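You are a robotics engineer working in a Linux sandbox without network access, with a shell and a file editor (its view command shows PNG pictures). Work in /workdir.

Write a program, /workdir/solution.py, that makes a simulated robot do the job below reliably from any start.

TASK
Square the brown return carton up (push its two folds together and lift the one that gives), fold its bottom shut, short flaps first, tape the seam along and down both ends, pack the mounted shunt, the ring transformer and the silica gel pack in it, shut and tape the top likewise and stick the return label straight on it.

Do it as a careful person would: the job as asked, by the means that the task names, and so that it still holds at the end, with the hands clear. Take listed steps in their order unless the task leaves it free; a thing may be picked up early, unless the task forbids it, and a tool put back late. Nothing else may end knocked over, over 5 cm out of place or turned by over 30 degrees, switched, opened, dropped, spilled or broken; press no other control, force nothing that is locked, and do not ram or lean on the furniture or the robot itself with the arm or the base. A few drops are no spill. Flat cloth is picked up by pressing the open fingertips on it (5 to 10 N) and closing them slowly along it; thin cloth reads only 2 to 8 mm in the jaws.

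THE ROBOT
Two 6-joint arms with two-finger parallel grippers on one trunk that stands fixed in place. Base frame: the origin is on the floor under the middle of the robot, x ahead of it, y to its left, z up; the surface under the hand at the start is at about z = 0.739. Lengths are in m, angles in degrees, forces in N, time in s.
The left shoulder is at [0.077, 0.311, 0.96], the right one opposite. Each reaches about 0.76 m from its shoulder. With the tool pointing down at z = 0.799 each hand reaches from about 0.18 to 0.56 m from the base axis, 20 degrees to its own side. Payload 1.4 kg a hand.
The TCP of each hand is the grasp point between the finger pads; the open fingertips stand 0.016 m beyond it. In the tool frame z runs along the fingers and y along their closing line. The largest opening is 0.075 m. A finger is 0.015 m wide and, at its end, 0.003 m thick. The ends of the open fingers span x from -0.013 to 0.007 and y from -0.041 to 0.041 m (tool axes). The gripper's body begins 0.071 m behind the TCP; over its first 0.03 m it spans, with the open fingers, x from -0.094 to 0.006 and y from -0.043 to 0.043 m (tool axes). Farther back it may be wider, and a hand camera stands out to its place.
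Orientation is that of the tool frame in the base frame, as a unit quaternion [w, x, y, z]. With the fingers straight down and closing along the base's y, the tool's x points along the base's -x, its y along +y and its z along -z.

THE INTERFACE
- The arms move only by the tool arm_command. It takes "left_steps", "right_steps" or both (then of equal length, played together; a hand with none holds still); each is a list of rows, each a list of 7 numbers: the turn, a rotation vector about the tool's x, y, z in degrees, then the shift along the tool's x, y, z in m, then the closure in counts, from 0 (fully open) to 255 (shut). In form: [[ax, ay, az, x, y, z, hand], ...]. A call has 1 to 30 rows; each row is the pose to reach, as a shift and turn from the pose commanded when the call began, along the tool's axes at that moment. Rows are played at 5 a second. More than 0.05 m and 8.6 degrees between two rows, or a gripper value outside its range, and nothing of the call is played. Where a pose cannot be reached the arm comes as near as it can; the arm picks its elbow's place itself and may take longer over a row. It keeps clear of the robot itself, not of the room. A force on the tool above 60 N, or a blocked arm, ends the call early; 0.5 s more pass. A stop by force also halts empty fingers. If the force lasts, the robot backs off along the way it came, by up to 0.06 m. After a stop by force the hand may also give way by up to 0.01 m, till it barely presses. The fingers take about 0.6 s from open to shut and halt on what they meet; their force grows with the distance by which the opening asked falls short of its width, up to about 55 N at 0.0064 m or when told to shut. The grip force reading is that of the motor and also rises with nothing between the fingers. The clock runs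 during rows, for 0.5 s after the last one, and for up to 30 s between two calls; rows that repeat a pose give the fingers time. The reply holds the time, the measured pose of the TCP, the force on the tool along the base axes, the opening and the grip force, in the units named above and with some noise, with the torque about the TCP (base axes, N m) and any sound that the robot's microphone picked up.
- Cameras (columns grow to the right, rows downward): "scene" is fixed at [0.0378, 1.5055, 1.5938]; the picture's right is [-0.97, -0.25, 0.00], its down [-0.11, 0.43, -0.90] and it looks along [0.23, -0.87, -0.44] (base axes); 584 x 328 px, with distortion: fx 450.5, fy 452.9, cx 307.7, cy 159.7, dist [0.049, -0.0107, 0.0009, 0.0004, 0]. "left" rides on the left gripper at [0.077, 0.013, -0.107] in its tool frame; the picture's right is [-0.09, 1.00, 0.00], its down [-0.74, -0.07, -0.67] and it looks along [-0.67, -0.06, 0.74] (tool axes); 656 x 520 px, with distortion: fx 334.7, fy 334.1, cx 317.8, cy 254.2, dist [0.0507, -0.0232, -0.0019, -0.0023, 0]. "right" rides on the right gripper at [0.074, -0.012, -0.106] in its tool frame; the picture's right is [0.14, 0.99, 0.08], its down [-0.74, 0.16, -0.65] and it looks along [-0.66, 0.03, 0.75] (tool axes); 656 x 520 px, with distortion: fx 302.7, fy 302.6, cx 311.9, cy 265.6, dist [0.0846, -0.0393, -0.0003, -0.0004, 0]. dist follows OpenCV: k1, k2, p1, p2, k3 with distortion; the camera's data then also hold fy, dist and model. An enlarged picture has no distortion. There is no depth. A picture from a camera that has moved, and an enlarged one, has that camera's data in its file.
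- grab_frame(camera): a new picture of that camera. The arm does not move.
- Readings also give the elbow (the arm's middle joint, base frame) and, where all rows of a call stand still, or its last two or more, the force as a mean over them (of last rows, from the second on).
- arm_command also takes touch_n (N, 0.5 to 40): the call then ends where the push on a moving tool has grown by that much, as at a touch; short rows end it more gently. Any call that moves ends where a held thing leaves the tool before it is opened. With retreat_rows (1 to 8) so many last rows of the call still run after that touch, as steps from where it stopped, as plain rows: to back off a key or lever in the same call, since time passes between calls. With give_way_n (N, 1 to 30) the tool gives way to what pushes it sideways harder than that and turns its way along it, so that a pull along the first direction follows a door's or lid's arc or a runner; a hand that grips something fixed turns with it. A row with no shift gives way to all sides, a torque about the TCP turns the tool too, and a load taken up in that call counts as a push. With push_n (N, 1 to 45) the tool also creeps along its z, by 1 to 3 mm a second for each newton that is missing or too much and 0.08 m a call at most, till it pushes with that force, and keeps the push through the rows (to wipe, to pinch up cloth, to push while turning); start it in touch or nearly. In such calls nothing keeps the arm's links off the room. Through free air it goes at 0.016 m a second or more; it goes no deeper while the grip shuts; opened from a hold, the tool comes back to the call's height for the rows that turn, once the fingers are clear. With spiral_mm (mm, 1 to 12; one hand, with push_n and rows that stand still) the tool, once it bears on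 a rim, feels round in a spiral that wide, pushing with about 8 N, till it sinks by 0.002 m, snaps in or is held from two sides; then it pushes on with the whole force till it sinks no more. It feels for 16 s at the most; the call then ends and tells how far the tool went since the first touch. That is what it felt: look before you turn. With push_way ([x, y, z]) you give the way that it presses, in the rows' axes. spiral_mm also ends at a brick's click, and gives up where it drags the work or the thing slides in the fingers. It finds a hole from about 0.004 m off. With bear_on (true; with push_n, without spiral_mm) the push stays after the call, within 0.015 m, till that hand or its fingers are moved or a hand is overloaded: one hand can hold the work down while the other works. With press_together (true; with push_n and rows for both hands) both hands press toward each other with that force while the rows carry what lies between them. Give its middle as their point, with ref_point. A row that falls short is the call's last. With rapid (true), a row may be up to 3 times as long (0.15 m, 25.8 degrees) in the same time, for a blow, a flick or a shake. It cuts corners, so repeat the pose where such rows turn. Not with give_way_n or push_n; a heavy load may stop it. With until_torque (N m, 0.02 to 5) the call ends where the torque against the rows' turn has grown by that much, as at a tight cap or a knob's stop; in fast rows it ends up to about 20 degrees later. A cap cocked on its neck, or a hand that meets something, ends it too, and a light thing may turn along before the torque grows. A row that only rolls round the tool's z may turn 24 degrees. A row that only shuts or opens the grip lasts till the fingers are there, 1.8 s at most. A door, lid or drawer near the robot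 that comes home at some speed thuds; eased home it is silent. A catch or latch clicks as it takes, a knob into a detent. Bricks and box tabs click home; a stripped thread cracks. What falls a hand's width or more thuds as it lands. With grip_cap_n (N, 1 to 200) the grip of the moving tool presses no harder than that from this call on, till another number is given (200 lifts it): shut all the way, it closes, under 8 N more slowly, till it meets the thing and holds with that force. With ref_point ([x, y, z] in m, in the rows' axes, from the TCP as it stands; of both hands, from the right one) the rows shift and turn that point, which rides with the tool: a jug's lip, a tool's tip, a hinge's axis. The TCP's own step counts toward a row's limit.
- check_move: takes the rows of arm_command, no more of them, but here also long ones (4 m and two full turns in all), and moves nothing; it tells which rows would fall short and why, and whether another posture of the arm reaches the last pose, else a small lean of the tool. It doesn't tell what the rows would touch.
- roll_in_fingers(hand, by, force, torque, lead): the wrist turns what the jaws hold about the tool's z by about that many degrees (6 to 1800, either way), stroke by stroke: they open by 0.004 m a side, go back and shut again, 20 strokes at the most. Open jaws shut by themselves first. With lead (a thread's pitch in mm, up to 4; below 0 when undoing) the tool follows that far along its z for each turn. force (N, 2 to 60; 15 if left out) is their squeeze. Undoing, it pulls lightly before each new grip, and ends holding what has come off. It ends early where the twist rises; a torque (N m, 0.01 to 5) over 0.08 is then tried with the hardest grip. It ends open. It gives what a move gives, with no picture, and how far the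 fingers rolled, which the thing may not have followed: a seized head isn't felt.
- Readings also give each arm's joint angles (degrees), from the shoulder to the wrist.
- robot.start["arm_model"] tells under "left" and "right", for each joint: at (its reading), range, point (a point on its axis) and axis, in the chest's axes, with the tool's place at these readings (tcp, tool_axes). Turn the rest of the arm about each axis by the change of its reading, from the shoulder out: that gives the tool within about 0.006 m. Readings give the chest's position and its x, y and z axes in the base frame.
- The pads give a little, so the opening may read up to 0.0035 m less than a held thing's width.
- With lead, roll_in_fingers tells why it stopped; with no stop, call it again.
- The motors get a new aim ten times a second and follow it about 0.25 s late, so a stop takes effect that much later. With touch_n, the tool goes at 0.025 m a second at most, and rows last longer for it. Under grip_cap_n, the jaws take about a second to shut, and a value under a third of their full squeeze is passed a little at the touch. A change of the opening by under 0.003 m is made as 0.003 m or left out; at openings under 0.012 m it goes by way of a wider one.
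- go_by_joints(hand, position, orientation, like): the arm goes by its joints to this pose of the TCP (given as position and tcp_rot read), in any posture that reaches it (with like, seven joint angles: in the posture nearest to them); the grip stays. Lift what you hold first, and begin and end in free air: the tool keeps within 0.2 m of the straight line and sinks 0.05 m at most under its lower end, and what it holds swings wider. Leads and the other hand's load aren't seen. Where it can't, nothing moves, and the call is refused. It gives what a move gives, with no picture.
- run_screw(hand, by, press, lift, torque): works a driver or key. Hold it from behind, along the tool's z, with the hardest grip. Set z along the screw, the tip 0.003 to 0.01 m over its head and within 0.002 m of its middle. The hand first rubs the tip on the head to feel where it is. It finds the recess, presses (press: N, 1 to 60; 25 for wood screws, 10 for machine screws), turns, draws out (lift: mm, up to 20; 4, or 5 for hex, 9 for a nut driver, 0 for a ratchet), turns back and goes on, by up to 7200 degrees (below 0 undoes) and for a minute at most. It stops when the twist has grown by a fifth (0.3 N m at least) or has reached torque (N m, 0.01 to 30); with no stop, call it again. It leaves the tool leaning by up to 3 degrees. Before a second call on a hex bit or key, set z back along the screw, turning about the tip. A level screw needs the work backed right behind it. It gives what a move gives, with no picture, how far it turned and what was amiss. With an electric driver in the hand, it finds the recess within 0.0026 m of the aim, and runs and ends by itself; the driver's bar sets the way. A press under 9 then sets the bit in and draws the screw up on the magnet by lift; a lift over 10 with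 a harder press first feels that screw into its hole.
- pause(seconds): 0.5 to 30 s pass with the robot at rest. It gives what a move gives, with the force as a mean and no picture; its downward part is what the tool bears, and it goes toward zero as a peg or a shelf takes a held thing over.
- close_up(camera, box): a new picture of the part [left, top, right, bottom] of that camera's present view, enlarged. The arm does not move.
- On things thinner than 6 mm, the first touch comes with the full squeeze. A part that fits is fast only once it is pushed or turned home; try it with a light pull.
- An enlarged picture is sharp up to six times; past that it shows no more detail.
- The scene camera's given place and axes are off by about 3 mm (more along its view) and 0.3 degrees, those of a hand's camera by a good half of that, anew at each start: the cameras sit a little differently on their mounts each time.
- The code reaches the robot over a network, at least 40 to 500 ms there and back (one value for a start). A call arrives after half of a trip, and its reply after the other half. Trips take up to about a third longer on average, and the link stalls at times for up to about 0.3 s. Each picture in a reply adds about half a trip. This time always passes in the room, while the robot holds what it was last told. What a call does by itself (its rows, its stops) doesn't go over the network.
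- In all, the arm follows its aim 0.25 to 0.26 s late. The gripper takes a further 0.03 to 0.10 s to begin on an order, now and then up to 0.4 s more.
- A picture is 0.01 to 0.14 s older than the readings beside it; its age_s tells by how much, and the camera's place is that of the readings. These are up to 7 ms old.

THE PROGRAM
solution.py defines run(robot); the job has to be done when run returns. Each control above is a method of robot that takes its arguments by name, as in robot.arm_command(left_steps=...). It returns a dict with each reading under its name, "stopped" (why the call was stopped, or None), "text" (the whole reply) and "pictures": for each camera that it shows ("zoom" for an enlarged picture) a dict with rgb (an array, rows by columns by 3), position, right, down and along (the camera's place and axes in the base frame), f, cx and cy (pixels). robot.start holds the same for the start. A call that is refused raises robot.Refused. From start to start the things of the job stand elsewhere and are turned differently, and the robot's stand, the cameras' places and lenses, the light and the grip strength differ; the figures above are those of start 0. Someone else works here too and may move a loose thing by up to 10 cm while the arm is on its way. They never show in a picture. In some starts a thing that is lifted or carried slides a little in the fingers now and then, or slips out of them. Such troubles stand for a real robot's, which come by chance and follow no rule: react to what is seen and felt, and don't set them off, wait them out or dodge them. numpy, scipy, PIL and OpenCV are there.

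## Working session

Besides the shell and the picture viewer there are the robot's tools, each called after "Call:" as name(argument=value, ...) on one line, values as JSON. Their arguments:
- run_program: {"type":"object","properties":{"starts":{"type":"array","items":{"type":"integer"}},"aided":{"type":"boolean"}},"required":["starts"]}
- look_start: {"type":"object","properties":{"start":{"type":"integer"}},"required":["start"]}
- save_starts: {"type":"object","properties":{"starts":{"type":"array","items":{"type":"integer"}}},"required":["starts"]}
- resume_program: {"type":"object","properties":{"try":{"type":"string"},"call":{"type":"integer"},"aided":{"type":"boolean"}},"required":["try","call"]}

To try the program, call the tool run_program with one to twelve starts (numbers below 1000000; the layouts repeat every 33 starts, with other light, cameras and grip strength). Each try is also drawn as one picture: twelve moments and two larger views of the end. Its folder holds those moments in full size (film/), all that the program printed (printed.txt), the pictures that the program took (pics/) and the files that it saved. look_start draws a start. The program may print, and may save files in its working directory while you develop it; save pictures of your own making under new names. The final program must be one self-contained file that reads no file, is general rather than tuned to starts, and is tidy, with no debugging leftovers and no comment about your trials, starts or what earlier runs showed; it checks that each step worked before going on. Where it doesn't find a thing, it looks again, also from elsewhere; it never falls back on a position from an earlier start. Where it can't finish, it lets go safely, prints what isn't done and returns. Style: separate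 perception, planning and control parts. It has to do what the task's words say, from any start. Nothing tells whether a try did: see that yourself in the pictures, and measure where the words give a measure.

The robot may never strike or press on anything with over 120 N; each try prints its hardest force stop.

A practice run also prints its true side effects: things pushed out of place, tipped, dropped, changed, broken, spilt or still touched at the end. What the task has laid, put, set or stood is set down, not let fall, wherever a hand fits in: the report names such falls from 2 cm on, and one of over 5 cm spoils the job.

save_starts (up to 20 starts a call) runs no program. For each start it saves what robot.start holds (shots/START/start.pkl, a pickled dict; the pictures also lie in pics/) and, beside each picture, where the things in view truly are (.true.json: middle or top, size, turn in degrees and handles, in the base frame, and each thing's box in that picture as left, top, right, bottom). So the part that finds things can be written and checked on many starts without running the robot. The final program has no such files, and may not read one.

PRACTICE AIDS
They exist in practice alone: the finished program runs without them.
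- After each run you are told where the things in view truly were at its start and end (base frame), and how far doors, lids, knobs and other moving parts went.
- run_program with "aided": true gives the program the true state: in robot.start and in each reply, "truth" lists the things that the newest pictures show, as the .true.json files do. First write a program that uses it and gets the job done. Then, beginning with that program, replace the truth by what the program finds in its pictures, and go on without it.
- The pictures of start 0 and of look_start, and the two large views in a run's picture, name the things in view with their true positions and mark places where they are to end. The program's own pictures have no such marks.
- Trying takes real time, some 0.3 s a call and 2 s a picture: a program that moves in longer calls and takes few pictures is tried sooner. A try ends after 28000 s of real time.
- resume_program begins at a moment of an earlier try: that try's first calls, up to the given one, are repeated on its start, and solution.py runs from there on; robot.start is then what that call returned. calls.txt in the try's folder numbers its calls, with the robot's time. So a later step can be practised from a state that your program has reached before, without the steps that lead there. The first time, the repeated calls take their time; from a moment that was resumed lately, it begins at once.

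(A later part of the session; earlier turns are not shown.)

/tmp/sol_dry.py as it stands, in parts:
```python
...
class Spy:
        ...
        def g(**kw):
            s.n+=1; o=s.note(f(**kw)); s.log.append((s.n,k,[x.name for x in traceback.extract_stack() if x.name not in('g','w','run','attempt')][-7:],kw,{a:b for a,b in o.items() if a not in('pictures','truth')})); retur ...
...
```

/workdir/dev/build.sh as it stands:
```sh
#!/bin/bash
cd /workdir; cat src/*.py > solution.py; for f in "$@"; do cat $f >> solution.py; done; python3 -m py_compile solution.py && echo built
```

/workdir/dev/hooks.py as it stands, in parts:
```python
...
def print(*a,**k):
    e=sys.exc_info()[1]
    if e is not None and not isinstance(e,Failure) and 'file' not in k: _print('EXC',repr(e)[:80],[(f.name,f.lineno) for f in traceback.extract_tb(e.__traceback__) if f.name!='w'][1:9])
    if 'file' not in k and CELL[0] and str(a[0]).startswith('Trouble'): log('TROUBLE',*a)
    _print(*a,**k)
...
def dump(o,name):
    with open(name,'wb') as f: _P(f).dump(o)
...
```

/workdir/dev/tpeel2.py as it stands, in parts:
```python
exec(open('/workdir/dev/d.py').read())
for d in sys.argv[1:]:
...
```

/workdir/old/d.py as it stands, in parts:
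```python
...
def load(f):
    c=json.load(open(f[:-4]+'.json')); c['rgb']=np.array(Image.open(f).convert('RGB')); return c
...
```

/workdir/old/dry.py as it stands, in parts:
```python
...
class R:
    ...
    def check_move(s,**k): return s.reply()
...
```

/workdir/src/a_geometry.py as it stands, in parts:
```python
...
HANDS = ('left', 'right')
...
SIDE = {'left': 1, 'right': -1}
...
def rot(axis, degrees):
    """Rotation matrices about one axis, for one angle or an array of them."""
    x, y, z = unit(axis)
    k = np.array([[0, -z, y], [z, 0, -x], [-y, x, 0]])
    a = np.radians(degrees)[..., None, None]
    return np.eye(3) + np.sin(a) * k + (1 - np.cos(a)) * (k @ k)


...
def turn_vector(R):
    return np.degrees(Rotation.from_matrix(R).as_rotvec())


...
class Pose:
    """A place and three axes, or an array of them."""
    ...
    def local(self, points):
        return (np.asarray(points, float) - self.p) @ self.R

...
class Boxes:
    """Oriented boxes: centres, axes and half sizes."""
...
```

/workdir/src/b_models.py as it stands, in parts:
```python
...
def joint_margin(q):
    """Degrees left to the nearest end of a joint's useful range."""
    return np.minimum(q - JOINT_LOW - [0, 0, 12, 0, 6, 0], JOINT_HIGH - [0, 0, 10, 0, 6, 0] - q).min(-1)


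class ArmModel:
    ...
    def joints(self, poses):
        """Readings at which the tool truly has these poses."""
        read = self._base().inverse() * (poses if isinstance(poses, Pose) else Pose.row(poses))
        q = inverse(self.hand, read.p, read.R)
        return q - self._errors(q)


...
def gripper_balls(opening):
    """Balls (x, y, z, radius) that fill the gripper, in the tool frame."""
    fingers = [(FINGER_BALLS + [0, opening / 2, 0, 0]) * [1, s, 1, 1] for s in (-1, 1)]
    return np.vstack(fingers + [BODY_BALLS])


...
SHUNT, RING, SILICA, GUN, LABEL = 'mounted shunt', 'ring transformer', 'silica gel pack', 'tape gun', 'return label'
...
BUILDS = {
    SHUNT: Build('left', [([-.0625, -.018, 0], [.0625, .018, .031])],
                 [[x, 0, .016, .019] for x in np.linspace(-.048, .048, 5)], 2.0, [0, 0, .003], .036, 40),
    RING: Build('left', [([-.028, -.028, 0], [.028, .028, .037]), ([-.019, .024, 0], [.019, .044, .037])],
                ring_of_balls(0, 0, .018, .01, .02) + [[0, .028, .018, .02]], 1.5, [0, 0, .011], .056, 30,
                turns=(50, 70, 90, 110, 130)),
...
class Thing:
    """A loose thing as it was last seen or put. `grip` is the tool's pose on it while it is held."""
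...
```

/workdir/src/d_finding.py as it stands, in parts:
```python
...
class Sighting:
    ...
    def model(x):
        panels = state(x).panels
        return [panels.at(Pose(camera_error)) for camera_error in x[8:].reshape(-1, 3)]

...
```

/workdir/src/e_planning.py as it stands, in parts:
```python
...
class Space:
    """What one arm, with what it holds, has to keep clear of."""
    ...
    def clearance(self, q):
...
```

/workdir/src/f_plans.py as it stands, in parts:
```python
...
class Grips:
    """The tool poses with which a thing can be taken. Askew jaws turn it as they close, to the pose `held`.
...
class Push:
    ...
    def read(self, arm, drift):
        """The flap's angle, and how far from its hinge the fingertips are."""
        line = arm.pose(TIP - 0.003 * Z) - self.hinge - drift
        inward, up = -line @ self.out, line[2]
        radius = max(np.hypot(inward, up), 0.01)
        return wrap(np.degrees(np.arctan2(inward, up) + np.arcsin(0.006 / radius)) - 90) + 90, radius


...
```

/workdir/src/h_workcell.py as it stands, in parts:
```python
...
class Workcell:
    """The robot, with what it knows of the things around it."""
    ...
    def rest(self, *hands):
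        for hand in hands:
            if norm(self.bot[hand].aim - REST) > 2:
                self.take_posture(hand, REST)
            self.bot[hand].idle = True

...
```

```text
truly, at the start (base frame, m): brown return carton middle [0.393, 0.116, 0.734], turned -61.0 degrees; mounted shunt middle [0.478, 0.354, 0.748], turned -162.0 degrees; brown return carton inside top [0.35, 0.092, 0.811], turned -61.0 degrees; ring transformer middle [0.358, 0.329, 0.75], turned 162.0 degrees; silica gel pack middle [0.628, 0.289, 0.745], turned -5.0 degrees; return label middle [0.641, -0.436, 0.808], turned -119.0 degrees; brown return carton back bottom flap middle [0.384, -0.061, 0.743], turned to 0.0 degrees (shut 90.0, open 0.0); brown return carton front bottom flap middle [0.311, 0.07, 0.734], turned to 0.0 degrees (shut 90.0, open 0.0); brown return carton left wall middle [0.376, 0.146, 0.741], turned to 2.0 degrees (shut 90.0, open 0.0); brown return carton left bottom flap middle [0.298, 0.103, 0.741], turned to 0.0 degrees (shut 90.0, open 0.0); brown return carton left top flap middle [0.455, 0.19, 0.741], turned to 0.0 degrees (shut 90.0, open 0.0); brown return carton back wall middle [0.466, -0.015, 0.743], turned to 178.0 degrees (shut 90.0, open 0.0); brown return carton front top flap middle [0.475, 0.161, 0.734], turned to 0.0 degrees (shut 90.0, open 0.0); brown return carton back top flap middle [0.548, 0.03, 0.743], turned to 0.0 degrees (shut 90.0, open 0.0); red tape gun middle [0.519, -0.244, 0.761], turned 76.0 degrees
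truly, at the end (base frame, m): brown return carton middle [0.417, -0.025, 0.79], turned 150.0 degrees; return label middle [0.432, 0.022, 0.847], turned -121.0 degrees; brown return carton right top flap middle [0.39, 0.081, 0.842], turned to 89.9 degrees (shut 90.0, open 0.0); brown return carton right wall middle [0.356, 0.099, 0.79], turned to 87.8 degrees (shut 90.0, open 0.0); red tape gun middle [0.522, -0.243, 0.761], turned 76.0 degrees; brown return carton back top flap middle [0.47, 0.078, 0.845], turned to 90.3 degrees (shut 90.0, open 0.0); brown return carton back wall middle [0.489, 0.111, 0.79], turned to 92.2 degrees (shut 90.0, open 0.0); brown return carton front top flap middle [0.436, 0.008, 0.845], turned to 90.2 degrees (shut 90.0, open 0.0)
truly, parts that move: brown return carton back bottom flap turns from 90 (shut) to 0 (open) degrees: 0 at the start, -3.4 to 90.4 on the way, 90 at the end; brown return carton front bottom flap turns from 90 (shut) to 0 (open) degrees: 0 at the start, -2.7 to 90.4 on the way, 90 at the end; brown return carton left wall turns from 90 (shut) to 0 (open) degrees: 2 at the start, 2 to 135 on the way, 87.8 at the end; brown return carton left bottom flap turns from 90 (shut) to 0 (open) degrees: 0 at the start, 0 to 158.2 on the way, 89.7 at the end; brown return carton left top flap turns from 90 (shut) to 0 (open) degrees: 0 at the start, -2.8 to 142.9 on the way, 89.9 at the end; brown return carton back wall turns from 90 (shut) to 0 (open) degrees: 178 at the start, 45 to 178 on the way, 92.2 at the end; brown return carton front top flap turns from 90 (shut) to 0 (open) degrees: 0 at the start, -7.1 to 90.3 on the way, 90.2 at the end; brown return carton back top flap turns from 90 (shut) to 0 (open) degrees: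 0 at the start, -6.9 to 90.3 on the way, 90.3 at the end
Trouble while trying to tape the bottom: the tape does not cover the seam.
Trouble while trying to put the tape gun back: a move was stopped: stopped in row 6 (right hand): the held thing left the tool; the commanded pose is now the measured one.
The carton is packed, taped and labelled.

start 211: the program ran to its end; ended at 2019 s after 885 calls; force stops 0; side effects: none; picture: runs/080_start211/film.png
truly, at the start (base frame, m): brown return carton middle [0.464, 0.077, 0.734], turned -119.0 degrees; mounted shunt middle [0.445, 0.375, 0.748], turned -144.0 degrees; brown return carton inside top [0.421, 0.101, 0.811], turned -119.0 degrees; ring transformer middle [0.559, 0.281, 0.749], turned 73.0 degrees; silica gel pack middle [0.588, 0.392, 0.747], turned -168.0 degrees; return label middle [0.572, -0.459, 0.807], turned -91.0 degrees; brown return carton back bottom flap middle [0.309, -0.007, 0.743], turned to 0.0 degrees (shut 90.0, open 0.0); brown return carton right bottom flap middle [0.295, -0.04, 0.736], turned to -0.0 degrees (shut 90.0, open 0.0); brown return carton back wall middle [0.39, -0.054, 0.743], turned to 178.0 degrees (shut 90.0, open 0.0); brown return carton back top flap middle [0.472, -0.1, 0.743], turned to 0.0 degrees (shut 90.0, open 0.0); brown return carton front bottom flap middle [0.382, 0.123, 0.734], turned to 0.0 degrees (shut 90.0, open 0.0); brown return carton left bottom flap middle [0.403, 0.152, 0.74], turned to 0.0 degrees (shut 90.0, open 0.0); brown return carton left wall middle [0.481, 0.108, 0.74], turned to 2.0 degrees (shut 90.0, open 0.0); brown return carton front top flap middle [0.546, 0.031, 0.734], turned to 0.0 degrees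 (shut 90.0, open 0.0); red tape gun middle [0.485, -0.264, 0.761], turned 24.0 degrees; brown return carton left top flap middle [0.559, 0.064, 0.74], turned to 0.0 degrees (shut 90.0, open 0.0)
truly, at the end (base frame, m): brown return carton middle [0.445, -0.055, 0.79], turned 149.0 degrees; return label middle [0.497, 0.032, 0.847], turned 58.0 degrees; red tape gun middle [0.49, -0.262, 0.761], turned 24.0 degrees; brown return carton right top flap middle [0.42, 0.052, 0.841], turned to 90.2 degrees (shut 90.0, open 0.0); brown return carton right wall middle [0.386, 0.071, 0.79], turned to 87.4 degrees (shut 90.0, open 0.0); label feeder middle [0.6, -0.46, 0.77], turned -91.0 degrees; brown return carton back top flap middle [0.499, 0.047, 0.845], turned to 90.3 degrees (shut 90.0, open 0.0); brown return carton front top flap middle [0.464, -0.022, 0.845], turned to 90.3 degrees (shut 90.0, open 0.0)
truly, parts that move: brown return carton back bottom flap turns from 90 (shut) to 0 (open) degrees: 0 at the start, -7.1 to 90.4 on the way, 90 at the end; brown return carton right bottom flap turns from 90 (shut) to 0 (open) degrees: -0 at the start, -0.7 to 154.1 on the way, 89.7 at the end; brown return carton back wall turns from 90 (shut) to 0 (open) degrees: 178 at the start, 45 to 178 on the way, 92.6 at the end; brown return carton back top flap turns from 90 (shut) to 0 (open) degrees: 0 at the start, -5.7 to 90.4 on the way, 90.3 at the end; brown return carton front bottom flap turns from 90 (shut) to 0 (open) degrees: 0 at the start, -2.9 to 90.4 on the way, 90 at the end; brown return carton left bottom flap turns from 90 (shut) to 0 (open) degrees: 0 at the start, 0 to 160.9 on the way, 89.7 at the end; brown return carton left wall turns from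 90 (shut) to 0 (open) degrees: 2 at the start, 2 to 135 on the way, 87.4 at the end; brown return carton front top flap turns from 90 (shut) to 0 (open) degrees: 0 at the start, -7.7 to 90.4 on the way, 90.3 at the end
Trouble while trying to square the carton up: a move was stopped: stopped in row 5 (right hand): the held thing left the tool; the commanded pose is now the measured one.
Trouble while trying to tape the bottom: the tape does not cover the seam.
The carton is packed, taped and labelled.

start 212: the program ran to its end; ended at 1989 s after 806 calls; force stops 0; side effects: none; picture: runs/080_start212/film.png
truly, at the start (base frame, m): brown return carton middle [0.339, 0.0, 0.739], turned -9.0 degrees; mounted shunt middle [0.402, 0.23, 0.752], turned -136.0 degrees; brown return carton inside top [0.331, -0.049, 0.815], turned -9.0 degrees; ring transformer middle [0.533, 0.296, 0.756], turned -58.0 degrees; silica gel pack middle [0.252, 0.361, 0.751], turned -125.0 degrees; return label middle [0.658, -0.394, 0.812], turned -105.0 degrees; brown return carton left bottom flap middle [0.29, -0.083, 0.745], turned to 0.0 degrees (shut 90.0, open 0.0); brown return carton front bottom flap middle [0.325, -0.092, 0.739], turned to 0.0 degrees (shut 90.0, open 0.0); brown return carton left wall middle [0.304, 0.006, 0.745], turned to 2.0 degrees (shut 90.0, open 0.0); brown return carton left top flap middle [0.318, 0.095, 0.745], turned to 0.0 degrees (shut 90.0, open 0.0); brown return carton back bottom flap middle [0.473, -0.115, 0.748], turned to 0.0 degrees (shut 90.0, open 0.0); brown return carton front top flap middle [0.353, 0.093, 0.739], turned to 0.0 degrees (shut 90.0, open 0.0); red tape gun middle [0.417, -0.332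, 0.766], turned 105.0 degrees; brown return carton back wall middle [0.487, -0.022, 0.748], turned to 178.0 degrees (shut 90.0, open 0.0); brown return carton back top flap middle [0.501, 0.071, 0.748], turned to 0.0 degrees (shut 90.0, open 0.0); brown return carton right top flap middle [0.535, 0.062, 0.741], turned to -0.0 degrees (shut 90.0, open 0.0)
truly, at the end (base frame, m): brown return carton middle [0.49, 0.033, 0.794], turned -26.0 degrees; return label middle [0.443, -0.062, 0.852], turned -118.0 degrees; red tape gun middle [0.417, -0.332, 0.766], turned 106.0 degrees; brown return carton back wall middle [0.426, -0.107, 0.794], turned to 91.8 degrees (shut 90.0, open 0.0); brown return carton back top flap middle [0.443, -0.073, 0.85], turned to 90.2 degrees (shut 90.0, open 0.0); brown return carton left top flap middle [0.393, -0.004, 0.846], turned to 90.5 degrees (shut 90.0, open 0.0); brown return carton right top flap middle [0.524, -0.071, 0.846], turned to 90.0 degrees (shut 90.0, open 0.0); brown return carton left wall middle [0.358, 0.012, 0.794], turned to 88.2 degrees (shut 90.0, open 0.0)
truly, parts that move: brown return carton left bottom flap turns from 90 (shut) to 0 (open) degrees: 0 at the start, 0 to 152 on the way, 89.7 at the end; brown return carton front bottom flap turns from 90 (shut) to 0 (open) degrees: 0 at the start, -2.7 to 90.3 on the way, 90 at the end; brown return carton left wall turns from 90 (shut) to 0 (open) degrees: 2 at the start, 2 to 135 on the way, 88.2 at the end; brown return carton left top flap turns from 90 (shut) to 0 (open) degrees: 0 at the start, -4.7 to 153.1 on the way, 90.5 at the end; brown return carton back bottom flap turns from 90 (shut) to 0 (open) degrees: 0 at the start, -3.8 to 90.3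 on the way, 90 at the end; brown return carton front top flap turns from 90 (shut) to 0 (open) degrees: 0 at the start, -6.5 to 90.3 on the way, 90.3 at the end; brown return carton back wall turns from 90 (shut) to 0 (open) degrees: 178 at the start, 45 to 178 on the way, 91.8 at the end; brown return carton back top flap turns from 90 (shut) to 0 (open) degrees: 0 at the start, -7.2 to 90.3 on the way, 90.2 at the end
The carton is packed, taped and labelled.

start 214: the program ran to its end; ended at 1861 s after 835 calls; force stops 0; side effects: none; picture: runs/080_start214/film.png
truly, at the start (base frame, m): brown return carton middle [0.468, 0.018, 0.74], turned -86.0 degrees; mounted shunt middle [0.517, 0.413, 0.753], turned 4.0 degrees; brown return carton inside top [0.419, 0.014, 0.817], turned -86.0 degrees; ring transformer middle [0.391, 0.266, 0.755], turned 68.0 degrees; silica gel pack middle [0.556, 0.188, 0.752], turned 111.0 degrees; return label middle [0.429, -0.516, 0.814], turned -130.0 degrees; brown return carton back bottom flap middle [0.384, -0.138, 0.749], turned to 0.0 degrees (shut 90.0, open 0.0); brown return carton front bottom flap middle [0.375, 0.012, 0.74], turned to 0.0 degrees (shut 90.0, open 0.0); brown return carton left bottom flap middle [0.376, 0.047, 0.747], turned to 0.0 degrees (shut 90.0, open 0.0); brown return carton back wall middle [0.478, -0.132, 0.749], turned to 178.0 degrees (shut 90.0, open 0.0); brown return carton left wall middle [0.466, 0.053, 0.747], turned to 2.0 degrees (shut 90.0, open 0.0); red tape gun middle [0.396, -0.31, 0.768], turned -29.0 degrees; brown return carton left top flap middle [0.556, 0.059, 0.747], turned to 0.0 degrees (shut 90.0, open 0.0); brown return carton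 back top flap middle [0.572, -0.126, 0.749], turned to 0.0 degrees (shut 90.0, open 0.0); brown return carton front top flap middle [0.562, 0.024, 0.74], turned to 0.0 degrees (shut 90.0, open 0.0)
truly, at the end (base frame, m): brown return carton middle [0.43, -0.113, 0.796], turned 152.0 degrees; return label middle [0.444, -0.069, 0.853], turned -118.0 degrees; red tape gun middle [0.394, -0.289, 0.768], turned -47.0 degrees; label feeder middle [0.449, -0.533, 0.776], turned -130.0 degrees; brown return carton front top flap middle [0.447, -0.079, 0.851], turned to 90.3 degrees (shut 90.0, open 0.0); brown return carton right top flap middle [0.398, -0.008, 0.848], turned to 90.0 degrees (shut 90.0, open 0.0); brown return carton left top flap middle [0.527, -0.079, 0.846], turned to 92.7 degrees (shut 90.0, open 0.0)
truly, parts that move: brown return carton back bottom flap turns from 90 (shut) to 0 (open) degrees: 0 at the start, -9.9 to 90.4 on the way, 90 at the end; brown return carton front bottom flap turns from 90 (shut) to 0 (open) degrees: 0 at the start, -2.8 to 90.3 on the way, 90 at the end; brown return carton left bottom flap turns from 90 (shut) to 0 (open) degrees: 0 at the start, 0 to 154.7 on the way, 89.7 at the end; brown return carton back wall turns from 90 (shut) to 0 (open) degrees: 178 at the start, 45 to 178 on the way, 92.6 at the end; brown return carton left wall turns from 90 (shut) to 0 (open) degrees: 2 at the start, 2 to 135 on the way, 87.4 at the end; brown return carton left top flap turns from 90 (shut) to 0 (open) degrees: 0 at the start, -3.6 to 153.6 on the way, 92.7 at the end; brown return carton back top flap turns from 90 (shut) to 0 (open) degrees: 0 at the start, -5.8 to 90.3 on the way, 90.3 at the end; brown return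 carton front top flap turns from 90 (shut) to 0 (open) degrees: 0 at the start, -7.5 to 90.4 on the way, 90.3 at the end
The carton is packed, taped and labelled.

start 215: the program ran to its end; ended at 1899 s after 846 calls; force stops 0; side effects: none; picture: runs/080_start215/film.png
truly, at the start (base frame, m): brown return carton middle [0.493, 0.054, 0.749], turned -95.0 degrees; mounted shunt middle [0.606, 0.211, 0.763], turned 17.0 degrees; brown return carton inside top [0.443, 0.058, 0.826], turned -95.0 degrees; ring transformer middle [0.515, 0.306, 0.767], turned 81.0 degrees; silica gel pack middle [0.402, 0.252, 0.761], turned -6.0 degrees; return label middle [0.555, -0.468, 0.823], turned -95.0 degrees; brown return carton back bottom flap middle [0.387, -0.088, 0.758], turned to 0.0 degrees (shut 90.0, open 0.0); brown return carton right bottom flap middle [0.388, -0.123, 0.752], turned to -0.0 degrees (shut 90.0, open 0.0); brown return carton back wall middle [0.481, -0.095, 0.758], turned to 178.0 degrees (shut 90.0, open 0.0); brown return carton front bottom flap middle [0.399, 0.062, 0.749], turned to 0.0 degrees (shut 90.0, open 0.0); brown return carton left bottom flap middle [0.406, 0.096, 0.756], turned to 0.0 degrees (shut 90.0, open 0.0); brown return carton left wall middle [0.496, 0.089, 0.756], turned to 2.0 degrees (shut 90.0, open 0.0); brown return carton back top flap middle [0.574, -0.103, 0.758], turned to 0.0 degrees (shut 90.0, open 0.0); red tape gun middle [0.476, -0.328, 0.777], turned 18.0 degrees; brown return carton front top flap middle [0.586, 0.046, 0.749], turned to 0.0 degrees (shut 90.0, open 0.0); brown return carton left top flap middle [0.585, 0.082, 0.756], turned to 0.0 degrees (shut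 90.0, open 0.0)
truly, at the end (base frame, m): brown return carton middle [0.4, -0.111, 0.805], turned 150.0 degrees; return label middle [0.431, -0.078, 0.863], turned -121.0 degrees; red tape gun middle [0.476, -0.33, 0.777], turned 19.0 degrees; brown return carton front top flap middle [0.418, -0.078, 0.86], turned to 90.2 degrees (shut 90.0, open 0.0); label feeder middle [0.581, -0.47, 0.785], turned -95.0 degrees; brown return carton left top flap middle [0.499, -0.081, 0.857], turned to 89.9 degrees (shut 90.0, open 0.0); brown return carton right top flap middle [0.372, -0.006, 0.855], turned to 92.8 degrees (shut 90.0, open 0.0); brown return carton right wall middle [0.339, 0.012, 0.805], turned to 88.2 degrees (shut 90.0, open 0.0); brown return carton front bottom flap middle [0.418, -0.078, 0.749], turned to 90.0 degrees (shut 90.0, open 0.0)
truly, parts that move: brown return carton back bottom flap turns from 90 (shut) to 0 (open) degrees: 0 at the start, -5.1 to 90.4 on the way, 90 at the end; brown return carton right bottom flap turns from 90 (shut) to 0 (open) degrees: -0 at the start, -0.8 to 154 on the way, 89.7 at the end; brown return carton back wall turns from 90 (shut) to 0 (open) degrees: 178 at the start, 45 to 178 on the way, 91.8 at the end; brown return carton front bottom flap turns from 90 (shut) to 0 (open) degrees: 0 at the start, -2.7 to 90.4 on the way, 90 at the end; brown return carton left bottom flap turns from 90 (shut) to 0 (open) degrees: 0 at the start, 0 to 160.8 on the way, 89.7 at the end; brown return carton left wall turns from 90 (shut) to 0 (open) degrees: 2 at the start, 2 to 135 on the way, 88.2 at the end; brown return carton back top flap turns from 90 (shut) to 0 (open) degrees: 0 at the start, -8.1 to 90.3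 on the way, 90.2 at the end; brown return carton front top flap turns from 90 (shut) to 0 (open) degrees: 0 at the start, -8 to 90.4 on the way, 90.2 at the end
Trouble while trying to tape the bottom: the tape does not cover the seam.
The carton is packed, taped and labelled.

start 216: the program ran to its end; ended at 1864 s after 761 calls; force stops 0; side effects: none; picture: runs/080_start216/film.png
truly, at the start (base frame, m): brown return carton middle [0.471, 0.084, 0.734], turned -111.0 degrees; mounted shunt middle [0.455, 0.487, 0.747], turned 83.0 degrees; brown return carton inside top [0.424, 0.101, 0.811], turned -111.0 degrees; ring transformer middle [0.531, 0.319, 0.751], turned 161.0 degrees; silica gel pack middle [0.337, 0.325, 0.747], turned -4.0 degrees; return label middle [0.483, -0.44, 0.808], turned -100.0 degrees; brown return carton back bottom flap middle [0.33, -0.023, 0.743], turned to 0.0 degrees (shut 90.0, open 0.0); brown return carton right bottom flap middle [0.321, -0.057, 0.737], turned to -0.0 degrees (shut 90.0, open 0.0); brown return carton back wall middle [0.418, -0.056, 0.743], turned to 178.0 degrees (shut 90.0, open 0.0); brown return carton left bottom flap middle [0.399, 0.149, 0.741], turned to 0.0 degrees (shut 90.0, open 0.0); brown return carton front bottom flap middle [0.383, 0.117, 0.734], turned to 0.0 degrees (shut 90.0, open 0.0); brown return carton back top flap middle [0.506, -0.089, 0.743], turned to 0.0 degrees (shut 90.0, open 0.0); brown return carton left wall middle [0.483, 0.117, 0.741], turned to 2.0 degrees (shut 90.0, open 0.0); brown return carton front top flap middle [0.559, 0.051, 0.734], turned to 0.0 degrees (shut 90.0, open 0.0); brown return carton left top flap middle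 [0.567, 0.085, 0.741], turned to 0.0 degrees (shut 90.0, open 0.0); red tape gun middle [0.525, -0.285, 0.761], turned 13.0 degrees
truly, at the end (base frame, m): brown return carton middle [0.484, 0.029, 0.79], turned -27.0 degrees; return label middle [0.445, -0.066, 0.848], turned -118.0 degrees; label feeder middle [0.509, -0.444, 0.77], turned -100.0 degrees; brown return carton back wall middle [0.419, -0.11, 0.79], turned to 92.6 degrees (shut 90.0, open 0.0); brown return carton back top flap middle [0.437, -0.076, 0.845], turned to 90.3 degrees (shut 90.0, open 0.0); red tape gun middle [0.525, -0.283, 0.761], turned 12.0 degrees; brown return carton right top flap middle [0.517, -0.076, 0.84], turned to 92.6 degrees (shut 90.0, open 0.0); brown return carton left top flap middle [0.387, -0.005, 0.841], turned to 91.5 degrees (shut 90.0, open 0.0); brown return carton left wall middle [0.352, 0.011, 0.79], turned to 87.4 degrees (shut 90.0, open 0.0)
truly, parts that move: brown return carton back bottom flap turns from 90 (shut) to 0 (open) degrees: 0 at the start, -6.4 to 90.4 on the way, 90 at the end; brown return carton right bottom flap turns from 90 (shut) to 0 (open) degrees: -0 at the start, -0.4 to 154 on the way, 89.7 at the end; brown return carton back wall turns from 90 (shut) to 0 (open) degrees: 178 at the start, 45 to 178 on the way, 92.6 at the end; brown return carton left bottom flap turns from 90 (shut) to 0 (open) degrees: 0 at the start, 0 to 153.8 on the way, 89.7 at the end; brown return carton front bottom flap turns from 90 (shut) to 0 (open) degrees: 0 at the start, -2.5 to 90.4 on the way, 90 at the end; brown return carton back top flap turns from 90 (shut) to 0 (open) degrees: 0 at the start, -7.9 to 90.4 on the way, 90.3 at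 the end; brown return carton left wall turns from 90 (shut) to 0 (open) degrees: 2 at the start, 2 to 135 on the way, 87.4 at the end; brown return carton front top flap turns from 90 (shut) to 0 (open) degrees: 0 at the start, -7.9 to 90.4 on the way, 90.3 at the end
The carton is packed, taped and labelled.

start 217: the program ran to its end; ended at 1951 s after 831 calls; force stops 0; side effects: none; picture: runs/080_start217/film.png
truly, at the start (base frame, m): brown return carton middle [0.384, 0.079, 0.745], turned -81.0 degrees; mounted shunt middle [0.636, 0.345, 0.759], turned -130.0 degrees; brown return carton inside top [0.335, 0.071, 0.822], turned -81.0 degrees; ring transformer middle [0.264, 0.411, 0.762], turned 2.0 degrees; silica gel pack middle [0.333, 0.31, 0.757], turned 47.0 degrees; return label middle [0.468, -0.492, 0.819], turned -81.0 degrees; brown return carton back bottom flap middle [0.314, -0.084, 0.755], turned to 0.0 degrees (shut 90.0, open 0.0); brown return carton front bottom flap middle [0.291, 0.064, 0.745], turned to 0.0 degrees (shut 90.0, open 0.0); brown return carton back wall middle [0.406, -0.07, 0.755], turned to 178.0 degrees (shut 90.0, open 0.0); brown return carton left bottom flap middle [0.29, 0.1, 0.752], turned to 0.0 degrees (shut 90.0, open 0.0); brown return carton left wall middle [0.379, 0.113, 0.752], turned to 2.0 degrees (shut 90.0, open 0.0); brown return carton back top flap middle [0.499, -0.056, 0.755], turned to 0.0 degrees (shut 90.0, open 0.0); brown return carton front top flap middle [0.477, 0.093, 0.745], turned to 0.0 degrees (shut 90.0, open 0.0); brown return carton left top flap middle [0.468, 0.127, 0.752], turned to 0.0 degrees (shut 90.0, open 0.0); red tape gun middle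 [0.469, -0.251, 0.773], turned 23.0 degrees
truly, at the end (base frame, m): brown return carton middle [0.42, -0.037, 0.801], turned 147.0 degrees; return label middle [0.441, 0.004, 0.859], turned 58.0 degrees; label feeder middle [0.493, -0.488, 0.781], turned -81.0 degrees; red tape gun middle [0.469, -0.25, 0.773], turned 23.0 degrees; brown return carton right top flap middle [0.398, 0.07, 0.848], turned to 96.9 degrees (shut 90.0, open 0.0); brown return carton right wall middle [0.365, 0.09, 0.801], turned to 87.5 degrees (shut 90.0, open 0.0); brown return carton back top flap middle [0.477, 0.063, 0.857], turned to 90.3 degrees (shut 90.0, open 0.0); brown return carton back wall middle [0.498, 0.095, 0.801], turned to 92.5 degrees (shut 90.0, open 0.0)
truly, parts that move: brown return carton back bottom flap turns from 90 (shut) to 0 (open) degrees: 0 at the start, -4.3 to 90.4 on the way, 90 at the end; brown return carton front bottom flap turns from 90 (shut) to 0 (open) degrees: 0 at the start, -2.5 to 90.3 on the way, 90 at the end; brown return carton back wall turns from 90 (shut) to 0 (open) degrees: 178 at the start, 45 to 178 on the way, 92.5 at the end; brown return carton left bottom flap turns from 90 (shut) to 0 (open) degrees: 0 at the start, 0 to 152.5 on the way, 89.7 at the end; brown return carton left wall turns from 90 (shut) to 0 (open) degrees: 2 at the start, 2 to 135 on the way, 87.5 at the end; brown return carton back top flap turns from 90 (shut) to 0 (open) degrees: 0 at the start, -6.5 to 90.5 on the way, 90.3 at the end; brown return carton front top flap turns from 90 (shut) to 0 (open) degrees: 0 at the start, -7.9 to 90.4 on the way, 90.3 at the end; brown return carton left top flap turns from 90 (shut) to 0 (open) degrees: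 0 at the start, -3.6 to 154.4 on the way, 93.4 at the end
The carton is packed, taped and labelled.

start 218: the program ran to its end; ended at 1185 s after 543 calls; force stops 0; side effects: none; picture: runs/080_start218/film.png
truly, at the start (base frame, m): brown return carton middle [0.414, 0.092, 0.748], turned -3.0 degrees; mounted shunt middle [0.296, 0.326, 0.76], turned 106.0 degrees; brown return carton inside top [0.411, 0.043, 0.824], turned -3.0 degrees; ring transformer middle [0.443, 0.341, 0.765], turned 140.0 degrees; silica gel pack middle [0.393, 0.477, 0.759], turned -63.0 degrees; return label middle [0.677, -0.362, 0.821], turned -66.0 degrees; brown return carton left bottom flap middle [0.374, 0.004, 0.754], turned to 0.0 degrees (shut 90.0, open 0.0); brown return carton left top flap middle [0.384, 0.184, 0.754], turned to 0.0 degrees (shut 90.0, open 0.0); brown return carton front bottom flap middle [0.408, -0.002, 0.748], turned to 0.0 degrees (shut 90.0, open 0.0); brown return carton front top flap middle [0.419, 0.186, 0.748], turned to 0.0 degrees (shut 90.0, open 0.0); brown return carton left wall middle [0.379, 0.094, 0.754], turned to 2.0 degrees (shut 90.0, open 0.0); brown return carton back top flap middle [0.569, 0.177, 0.757], turned to 0.0 degrees (shut 90.0, open 0.0); brown return carton back bottom flap middle [0.558, -0.01, 0.757], turned to 0.0 degrees (shut 90.0, open 0.0); red tape gun middle [0.539, -0.181, 0.775], turned 9.0 degrees; brown return carton back wall middle [0.563, 0.084, 0.757], turned to 178.0 degrees (shut 90.0, open 0.0); brown return carton right top flap middle [0.604, 0.171, 0.75], turned to -0.0 degrees (shut 90.0, open 0.0)
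truly, at the end (base frame, m): brown return carton middle [0.492, -0.019, 0.803], turned -128.0 degrees; mounted shunt middle [0.217, 0.311, 0.76], turned 103.0 degrees; ring transformer middle [0.443, 0.341, 0.765], turned 140.0 degrees; silica gel pack middle [0.393, 0.477, 0.759], turned -63.0 degrees; return label middle [0.677, -0.362, 0.821], turned -66.0 degrees; brown return carton right top flap middle [0.361, -0.061, 0.893], turned to 1.2 degrees (shut 90.0, open 0.0); brown return carton back wall middle [0.368, 0.071, 0.803], turned to 92.6 degrees (shut 90.0, open 0.0); brown return carton back top flap middle [0.368, 0.071, 0.897], turned to 0.1 degrees (shut 90.0, open 0.0); brown return carton front top flap middle [0.492, -0.019, 0.897], turned to 1.2 degrees (shut 90.0, open 0.0); brown return carton right wall middle [0.36, -0.061, 0.803], turned to 87.4 degrees (shut 90.0, open 0.0); brown return carton back bottom flap middle [0.398, 0.048, 0.748], turned to 90.3 degrees (shut 90.0, open 0.0); brown return carton left wall middle [0.5, 0.114, 0.803], turned to 87.4 degrees (shut 90.0, open 0.0); brown return carton left top flap middle [0.5, 0.114, 0.893], turned to -0.5 degrees (shut 90.0, open 0.0); brown return carton left bottom flap middle [0.477, 0.083, 0.753], turned to 91.7 degrees (shut 90.0, open 0.0); red tape gun middle [0.397, -0.389, 0.775], turned 58.0 degrees; brown return carton right bottom flap middle [0.383, -0.03, 0.753], turned to 91.6 degrees (shut 90.0, open 0.0)
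truly, parts that move: brown return carton left bottom flap turns from 90 (shut) to 0 (open) degrees: 0 at the start, 0 to 159.8 on the way, 91.7 at the end; brown return carton left top flap turns from 90 (shut) to 0 (open) degrees: 0 at the start, -4.6 to 0 on the way, -0.5 at the end; brown return carton front bottom flap turns from 90 (shut) to 0 (open) degrees: 0 at the start, -2.8 to 90.4 on the way, 90.3 at the end; brown return carton front top flap turns from 90 (shut) to 0 (open) degrees: 0 at the start, 0 to 1.8 on the way, 1.2 at the end; brown return carton left wall turns from 90 (shut) to 0 (open) degrees: 2 at the start, 2 to 135 on the way, 87.4 at the end; brown return carton back top flap turns from 90 (shut) to 0 (open) degrees: 0 at the start, 0 to 1.5 on the way, 0.1 at the end; brown return carton back bottom flap turns from 90 (shut) to 0 (open) degrees: 0 at the start, -4.2 to 90.4 on the way, 90.3 at the end; brown return carton back wall turns from 90 (shut) to 0 (open) degrees: 178 at the start, 45 to 178 on the way, 92.6 at the end
Trouble while trying to pack the mounted shunt: the mounted shunt is not in the hand.
Trouble while trying to pack the mounted shunt: the left arm fell short.
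Trouble while trying to pack the mounted shunt: the left arm fell short.
Trouble while trying to pack the mounted shunt: the left arm fell short.
Trouble while trying to pack the mounted shunt: the left arm fell short.
Trouble while trying to pack the mounted shunt: the left arm fell short.
Trouble while trying to pack the mounted shunt: the left arm fell short.
Trouble while trying to pack the mounted shunt: the left arm fell short.
Not done: pack the mounted shunt, pack the ring transformer, pack the silica gel pack, fold the short top flaps, fold the long top flaps, tape the top, stick the label on, put the tape gun back.

start 219: the program ran to its end; ended at 1767 s after 772 calls; force stops 0; side effects: none; picture: runs/080_start219/film.png
truly, at the start (base frame, m): brown return carton middle [0.49, 0.09, 0.751], turned -118.0 degrees; mounted shunt middle [0.477, 0.356, 0.764], turned 151.0 degrees; brown return carton inside top [0.446, 0.113, 0.827], turned -118.0 degrees; ring transformer middle [0.376, 0.284, 0.766], turned 3.0 degrees; silica gel pack middle [0.693, 0.295, 0.763], turned 164.0 degrees; return label middle [0.369, -0.491, 0.824], turned -72.0 degrees; brown return carton right bottom flap middle [0.325, -0.032, 0.753], turned to -0.0 degrees (shut 90.0, open 0.0); brown return carton back bottom flap middle [0.337, 0.001, 0.76], turned to 0.0 degrees (shut 90.0, open 0.0); brown return carton left bottom flap middle [0.427, 0.163, 0.757], turned to 0.0 degrees (shut 90.0, open 0.0); brown return carton front bottom flap middle [0.407, 0.134, 0.751], turned to 0.0 degrees (shut 90.0, open 0.0); brown return carton back wall middle [0.42, -0.043, 0.76], turned to 178.0 degrees (shut 90.0, open 0.0); brown return carton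 left wall middle [0.506, 0.121, 0.757], turned to 2.0 degrees (shut 90.0, open 0.0); brown return carton back top flap middle [0.504, -0.086, 0.76], turned to 0.0 degrees (shut 90.0, open 0.0); brown return carton left top flap middle [0.586, 0.079, 0.757], turned to 0.0 degrees (shut 90.0, open 0.0); red tape gun middle [0.422, -0.303, 0.778], turned 8.0 degrees; brown return carton front top flap middle [0.573, 0.047, 0.751], turned to 0.0 degrees (shut 90.0, open 0.0)
truly, at the end (base frame, m): brown return carton middle [0.482, 0.029, 0.806], turned -27.0 degrees; return label middle [0.44, -0.07, 0.864], turned 62.0 degrees; label feeder middle [0.394, -0.483, 0.786], turned -72.0 degrees; red tape gun middle [0.42, -0.305, 0.778], turned 7.0 degrees; brown return carton back wall middle [0.419, -0.111, 0.806], turned to 92.5 degrees (shut 90.0, open 0.0); brown return carton back top flap middle [0.436, -0.077, 0.862], turned to 90.3 degrees (shut 90.0, open 0.0); brown return carton left top flap middle [0.385, -0.007, 0.858], turned to 90.4 degrees (shut 90.0, open 0.0); brown return carton right top flap middle [0.515, -0.075, 0.855], turned to 94.3 degrees (shut 90.0, open 0.0); brown return carton back bottom flap middle [0.436, -0.077, 0.751], turned to 90.0 degrees (shut 90.0, open 0.0); brown return carton left wall middle [0.35, 0.009, 0.806], turned to 87.5 degrees (shut 90.0, open 0.0); brown return carton front top flap middle [0.465, -0.005, 0.862], turned to 90.3 degrees (shut 90.0, open 0.0)
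truly, parts that move: brown return carton right bottom flap turns from 90 (shut) to 0 (open) degrees: -0 at the start, -0.6 to 152.5 on the way, 89.7 at the end; brown return carton back bottom flap turns from 90 (shut) to 0 (open) degrees: 0 at the start, -6.9 to 90.4 on the way, 90 at the end; brown return carton left bottom flap turns from 90 (shut) to 0 (open) degrees: 0 at the start, 0 to 161 on the way, 89.7 at the end; brown return carton front bottom flap turns from 90 (shut) to 0 (open) degrees: 0 at the start, -2.8 to 90.4 on the way, 90 at the end; brown return carton back wall turns from 90 (shut) to 0 (open) degrees: 178 at the start, 45 to 178 on the way, 92.5 at the end; brown return carton left wall turns from 90 (shut) to 0 (open) degrees: 2 at the start, 2 to 135 on the way, 87.5 at the end; brown return carton back top flap turns from 90 (shut) to 0 (open) degrees: 0 at the start, -8 to 90.4 on the way, 90.3 at the end; brown return carton left top flap turns from 90 (shut) to 0 (open) degrees: 0 at the start, -3.9 to 152.7 on the way, 90.4 at the end
The carton is packed, taped and labelled.
```

```bash
cd /workdir; ls runs/080_start218; ls runs/080_start218/pics | tail -60 | grep png | tr '\n' ' '; wc -l runs/080_start218/calls.txt; sed -n '440,500p' runs/080_start218/calls.txt | cut -c1-200
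```

```text
calls.txt
film
film.png
pics
printed.txt
solution.py
466_right.png 472_left.png 482_left.png 484_right.png 487_left.png 499_left.png 501_right.png 504_left.png 506_left.png 508_left.png 510_left.png 513_left.png 521_left.png 523_right.png 527_left.png 535_left.png 537_right.png 540_left.png 548_left.png 550_right.png 553_left.png 562_left.png 564_right.png 567_left.png 575_left.png 577_right.png 580_left.png 588_left.png 590_right.png 593_left.png 543 runs/080_start218/calls.txt
440 1005.9 s arm_command
441 1007.5 s pause
442 1008.5 s arm_command
443 1009.9 s arm_command
444 1011.5 s arm_command
445 1015.1 s arm_command
446 1015.1 s grab_frame
447 1017.2 s arm_command
448 1017.3 s grab_frame
449 1023.8 s arm_command
450 1029.0 s arm_command
451 1029.0 s grab_frame
452 1031.9 s arm_command
453 1032.0 s grab_frame
454 1035.5 s arm_command
455 1035.5 s grab_frame
456 1040.5 s arm_command
457 1040.5 s grab_frame
458 1044.1 s arm_command
459 1047.1 s arm_command
460 1047.2 s grab_frame
461 1048.9 s arm_command
462 1050.5 s pause
463 1051.5 s arm_command
464 1052.6 s arm_command
465 1054.2 s arm_command
466 1055.1 s go_by_joints
467 1058.7 s arm_command
468 1058.7 s grab_frame
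469 1062.3 s arm_command
470 1062.4 s grab_frame
471 1066.9 s arm_command
472 1070.7 s arm_command
473 1070.7 s grab_frame
474 1072.5 s arm_command
475 1074.0 s pause
476 1075.0 s arm_command
477 1076.2 s arm_command
478 1077.8 s arm_command
479 1078.6 s go_by_joints
480 1082.0 s arm_command
481 1082.1 s grab_frame
482 1084.2 s arm_command
483 1084.2 s grab_frame
484 1088.7 s arm_command
485 1092.3 s arm_command
486 1092.4 s grab_frame
487 1093.9 s arm_command
488 1095.5 s pause
489 1096.5 s arm_command
490 1097.6 s arm_command
491 1099.2 s arm_command
492 1100.0 s go_by_joints
493 1103.5 s arm_command
494 1103.5 s grab_frame
495 1105.8 s arm_command
496 1105.9 s grab_frame
497 1110.4 s arm_command
498 1113.8 s arm_command
499 1113.9 s grab_frame
500 1115.4 s arm_command
```

View /workdir/runs/080_start218/film.png

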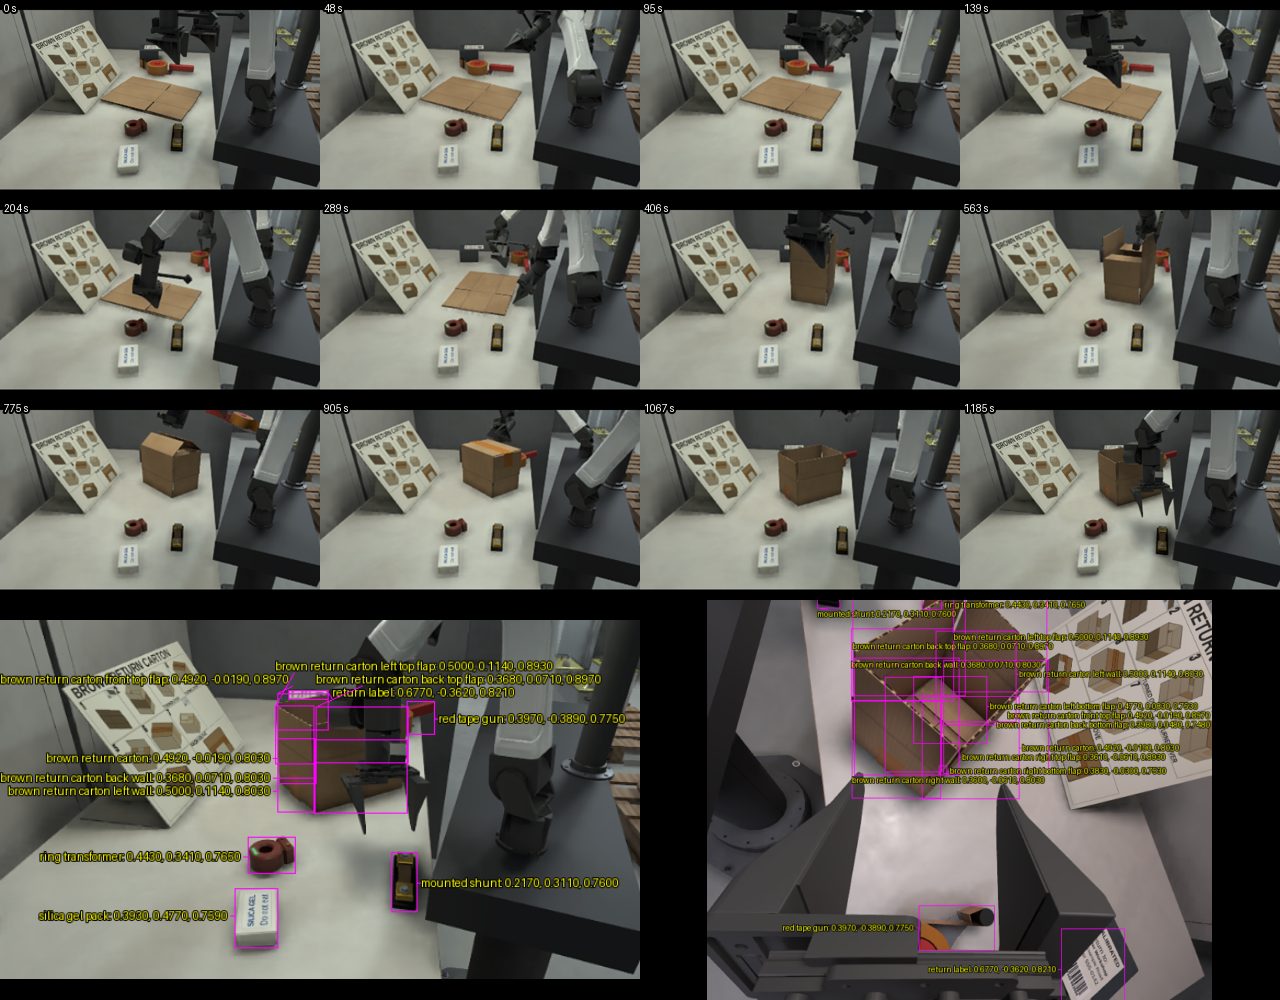

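```bash
cd /workdir && cat > dev/e3.py <<'E'


def run(robot):
    import pickle
    cell=Workcell(robot); cell.fixed=Boxes(); cell.rest(*HANDS); rng=np.random.default_rng(0); out=[]
    for name in (SHUNT,GUN):
        hand=BUILDS[name].hand; arm=cell.bot[hand]; g=Grips(Thing(name,Pose())); n=0
        while n<(450 if name==SHUNT else 150):
            k=rng.integers(len(g.cost)); P=Pose([rng.uniform(.17,.3),SIDE[hand]*rng.uniform(.1,.55),.745+rng.choice([0,.04])],rot(Z,rng.uniform(0,360)))*g.taken[k]
            q=arm.model.joints([P,P+.1*Z])
            if joint_margin(q).min()<3: continue
            gap=Space(arm.model,gripper_balls(arm.opening),Boxes(),None).clearance(q)
            if not (-.005<gap[0]<.06 and gap[1]>0): continue
            rows=[[*map(float,turn_vector(arm.told.R.T@p.R)),*map(float,arm.told.local(p.p)),0] for p in (Pose([.33,P.p[1],.97],P.R),P+.1*Z,P+.05*Z,P)]
            try: t=robot.check_move(**{hand+'_steps':rows})['text']
            except robot.Refused as e: t='REF '+str(e)
            out.append((hand,P.p,P.R,q,gap,t)); n+=1
    pickle.dump(out,open('ko.pkl','wb')); print(len(out))
E
dev/build.sh dev/e3.py
```

```text
built
```

Call:
run_program(starts=[20], aided=true)

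```text
start 20: the program ran to its end; ended at 170 s after 604 calls; force stops 0; side effects: none; picture: runs/081_start20/film.png
truly, at the start (base frame, m): brown return carton middle [0.414, 0.092, 0.748], turned -3.0 degrees; mounted shunt middle [0.296, 0.326, 0.76], turned 106.0 degrees; brown return carton inside top [0.411, 0.043, 0.824], turned -3.0 degrees; ring transformer middle [0.443, 0.341, 0.765], turned 140.0 degrees; silica gel pack middle [0.393, 0.477, 0.759], turned -63.0 degrees; return label middle [0.677, -0.362, 0.821], turned -66.0 degrees; brown return carton left bottom flap middle [0.374, 0.004, 0.754], turned to 0.0 degrees (shut 90.0, open 0.0); brown return carton front bottom flap middle [0.408, -0.002, 0.748], turned to 0.0 degrees (shut 90.0, open 0.0); brown return carton left wall middle [0.379, 0.094, 0.754], turned to 2.0 degrees (shut 90.0, open 0.0); brown return carton left top flap middle [0.384, 0.184, 0.754], turned to 0.0 degrees (shut 90.0, open 0.0); brown return carton front top flap middle [0.419, 0.186, 0.748], turned to 0.0 degrees (shut 90.0, open 0.0); brown return carton back bottom flap middle [0.558, -0.01, 0.757], turned to 0.0 degrees (shut 90.0, open 0.0); brown return carton back top flap middle [0.569, 0.177, 0.757], turned to 0.0 degrees (shut 90.0, open 0.0); brown return carton back wall middle [0.563, 0.084, 0.757], turned to 178.0 degrees (shut 90.0, open 0.0); red tape gun middle [0.539, -0.181, 0.775], turned 9.0 degrees; brown return carton right top flap middle [0.604, 0.171, 0.75], turned to -0.0 degrees (shut 90.0, open 0.0)
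truly, at the end (base frame, m): brown return carton middle [0.414, 0.092, 0.748], turned -3.0 degrees; mounted shunt middle [0.296, 0.326, 0.76], turned 106.0 degrees; brown return carton inside top [0.411, 0.043, 0.824], turned -3.0 degrees; ring transformer middle [0.443, 0.341, 0.765], turned 140.0 degrees; silica gel pack middle [0.393, 0.477, 0.759], turned -63.0 degrees; return label middle [0.677, -0.362, 0.821], turned -66.0 degrees; brown return carton left top flap middle [0.384, 0.184, 0.754], turned to 0.0 degrees (shut 90.0, open 0.0); brown return carton front top flap middle [0.419, 0.186, 0.748], turned to 0.0 degrees (shut 90.0, open 0.0); brown return carton left wall middle [0.379, 0.094, 0.754], turned to 2.0 degrees (shut 90.0, open 0.0); red tape gun middle [0.539, -0.181, 0.775], turned 9.0 degrees
truly, parts that move: brown return carton left bottom flap turns from 90 (shut) to 0 (open) degrees: 0 at the start, 0 to 0 on the way, 0 at the end; brown return carton front bottom flap turns from 90 (shut) to 0 (open) degrees: 0 at the start, 0 to 0 on the way, 0 at the end; brown return carton left wall turns from 90 (shut) to 0 (open) degrees: 2 at the start, 2 to 2 on the way, 2 at the end; brown return carton left top flap turns from 90 (shut) to 0 (open) degrees: 0 at the start, 0 to 0 on the way, 0 at the end; brown return carton front top flap turns from 90 (shut) to 0 (open) degrees: 0 at the start, 0 to 0 on the way, 0 at the end; brown return carton back bottom flap turns from 90 (shut) to 0 (open) degrees: 0 at the start, 0 to 0 on the way, 0 at the end; brown return carton back top flap turns from 90 (shut) to 0 (open) degrees: 0 at the start, 0 to 0 on the way, 0 at the end; brown return carton back wall turns from 90 (shut) to 0 (open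) degrees: 178 at the start, 178 to 178 on the way, 178 at the end
600
```

```bash
cd /workdir && cat > dev/tko.py <<'E'
exec(open('/workdir/dev/d.py').read())
import collections
out=pickle.load(open('/workdir/runs/081_start20/ko.pkl','rb'))
c=collections.Counter(re.sub(r'[-\d.]+','#',o[5])[:230] for o in out)
for t,n in c.most_common(6): print(n,t)
print([o[5][:420] for o in out if 'short' in o[5]][:2])
E
python3 dev/tko.py
```

```text
450 every row is in reach
50 left hand would fall short: row # (row #: joint # at its end (# is at the shoulder); short by # m and # degrees; another posture of the arm reaches the last pose)
38 left hand would fall short: row #, # (row #: joint # at its end (# is at the shoulder); short by # m and # degrees; another posture of the arm reaches the last pose)
19 left hand would fall short: row # (row #: the arm would meet the robot's body; short by # m and # degrees; no clear posture reaches the last pose from here; it does with the tool turned by [#, #, #] degrees about the base axes)
19 right hand would fall short: row # (row #: joint # at its end (# is at the shoulder); short by # m and # degrees; another posture of the arm reaches the last pose)
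14 right hand would fall short: row #, # (row #: joint # at its end (# is at the shoulder); short by # m and # degrees; another posture of the arm reaches the last pose)
['left hand would fall short: row 1 (row 1: joint 4 at its end (1 is at the shoulder); short by 0.09 m and 18.0 degrees; another posture of the arm reaches the last pose)', 'left hand would fall short: row 1 (row 1: joint 4 at its end (1 is at the shoulder); short by 0.048 m and 11.0 degrees; another posture of the arm reaches the last pose)']
```

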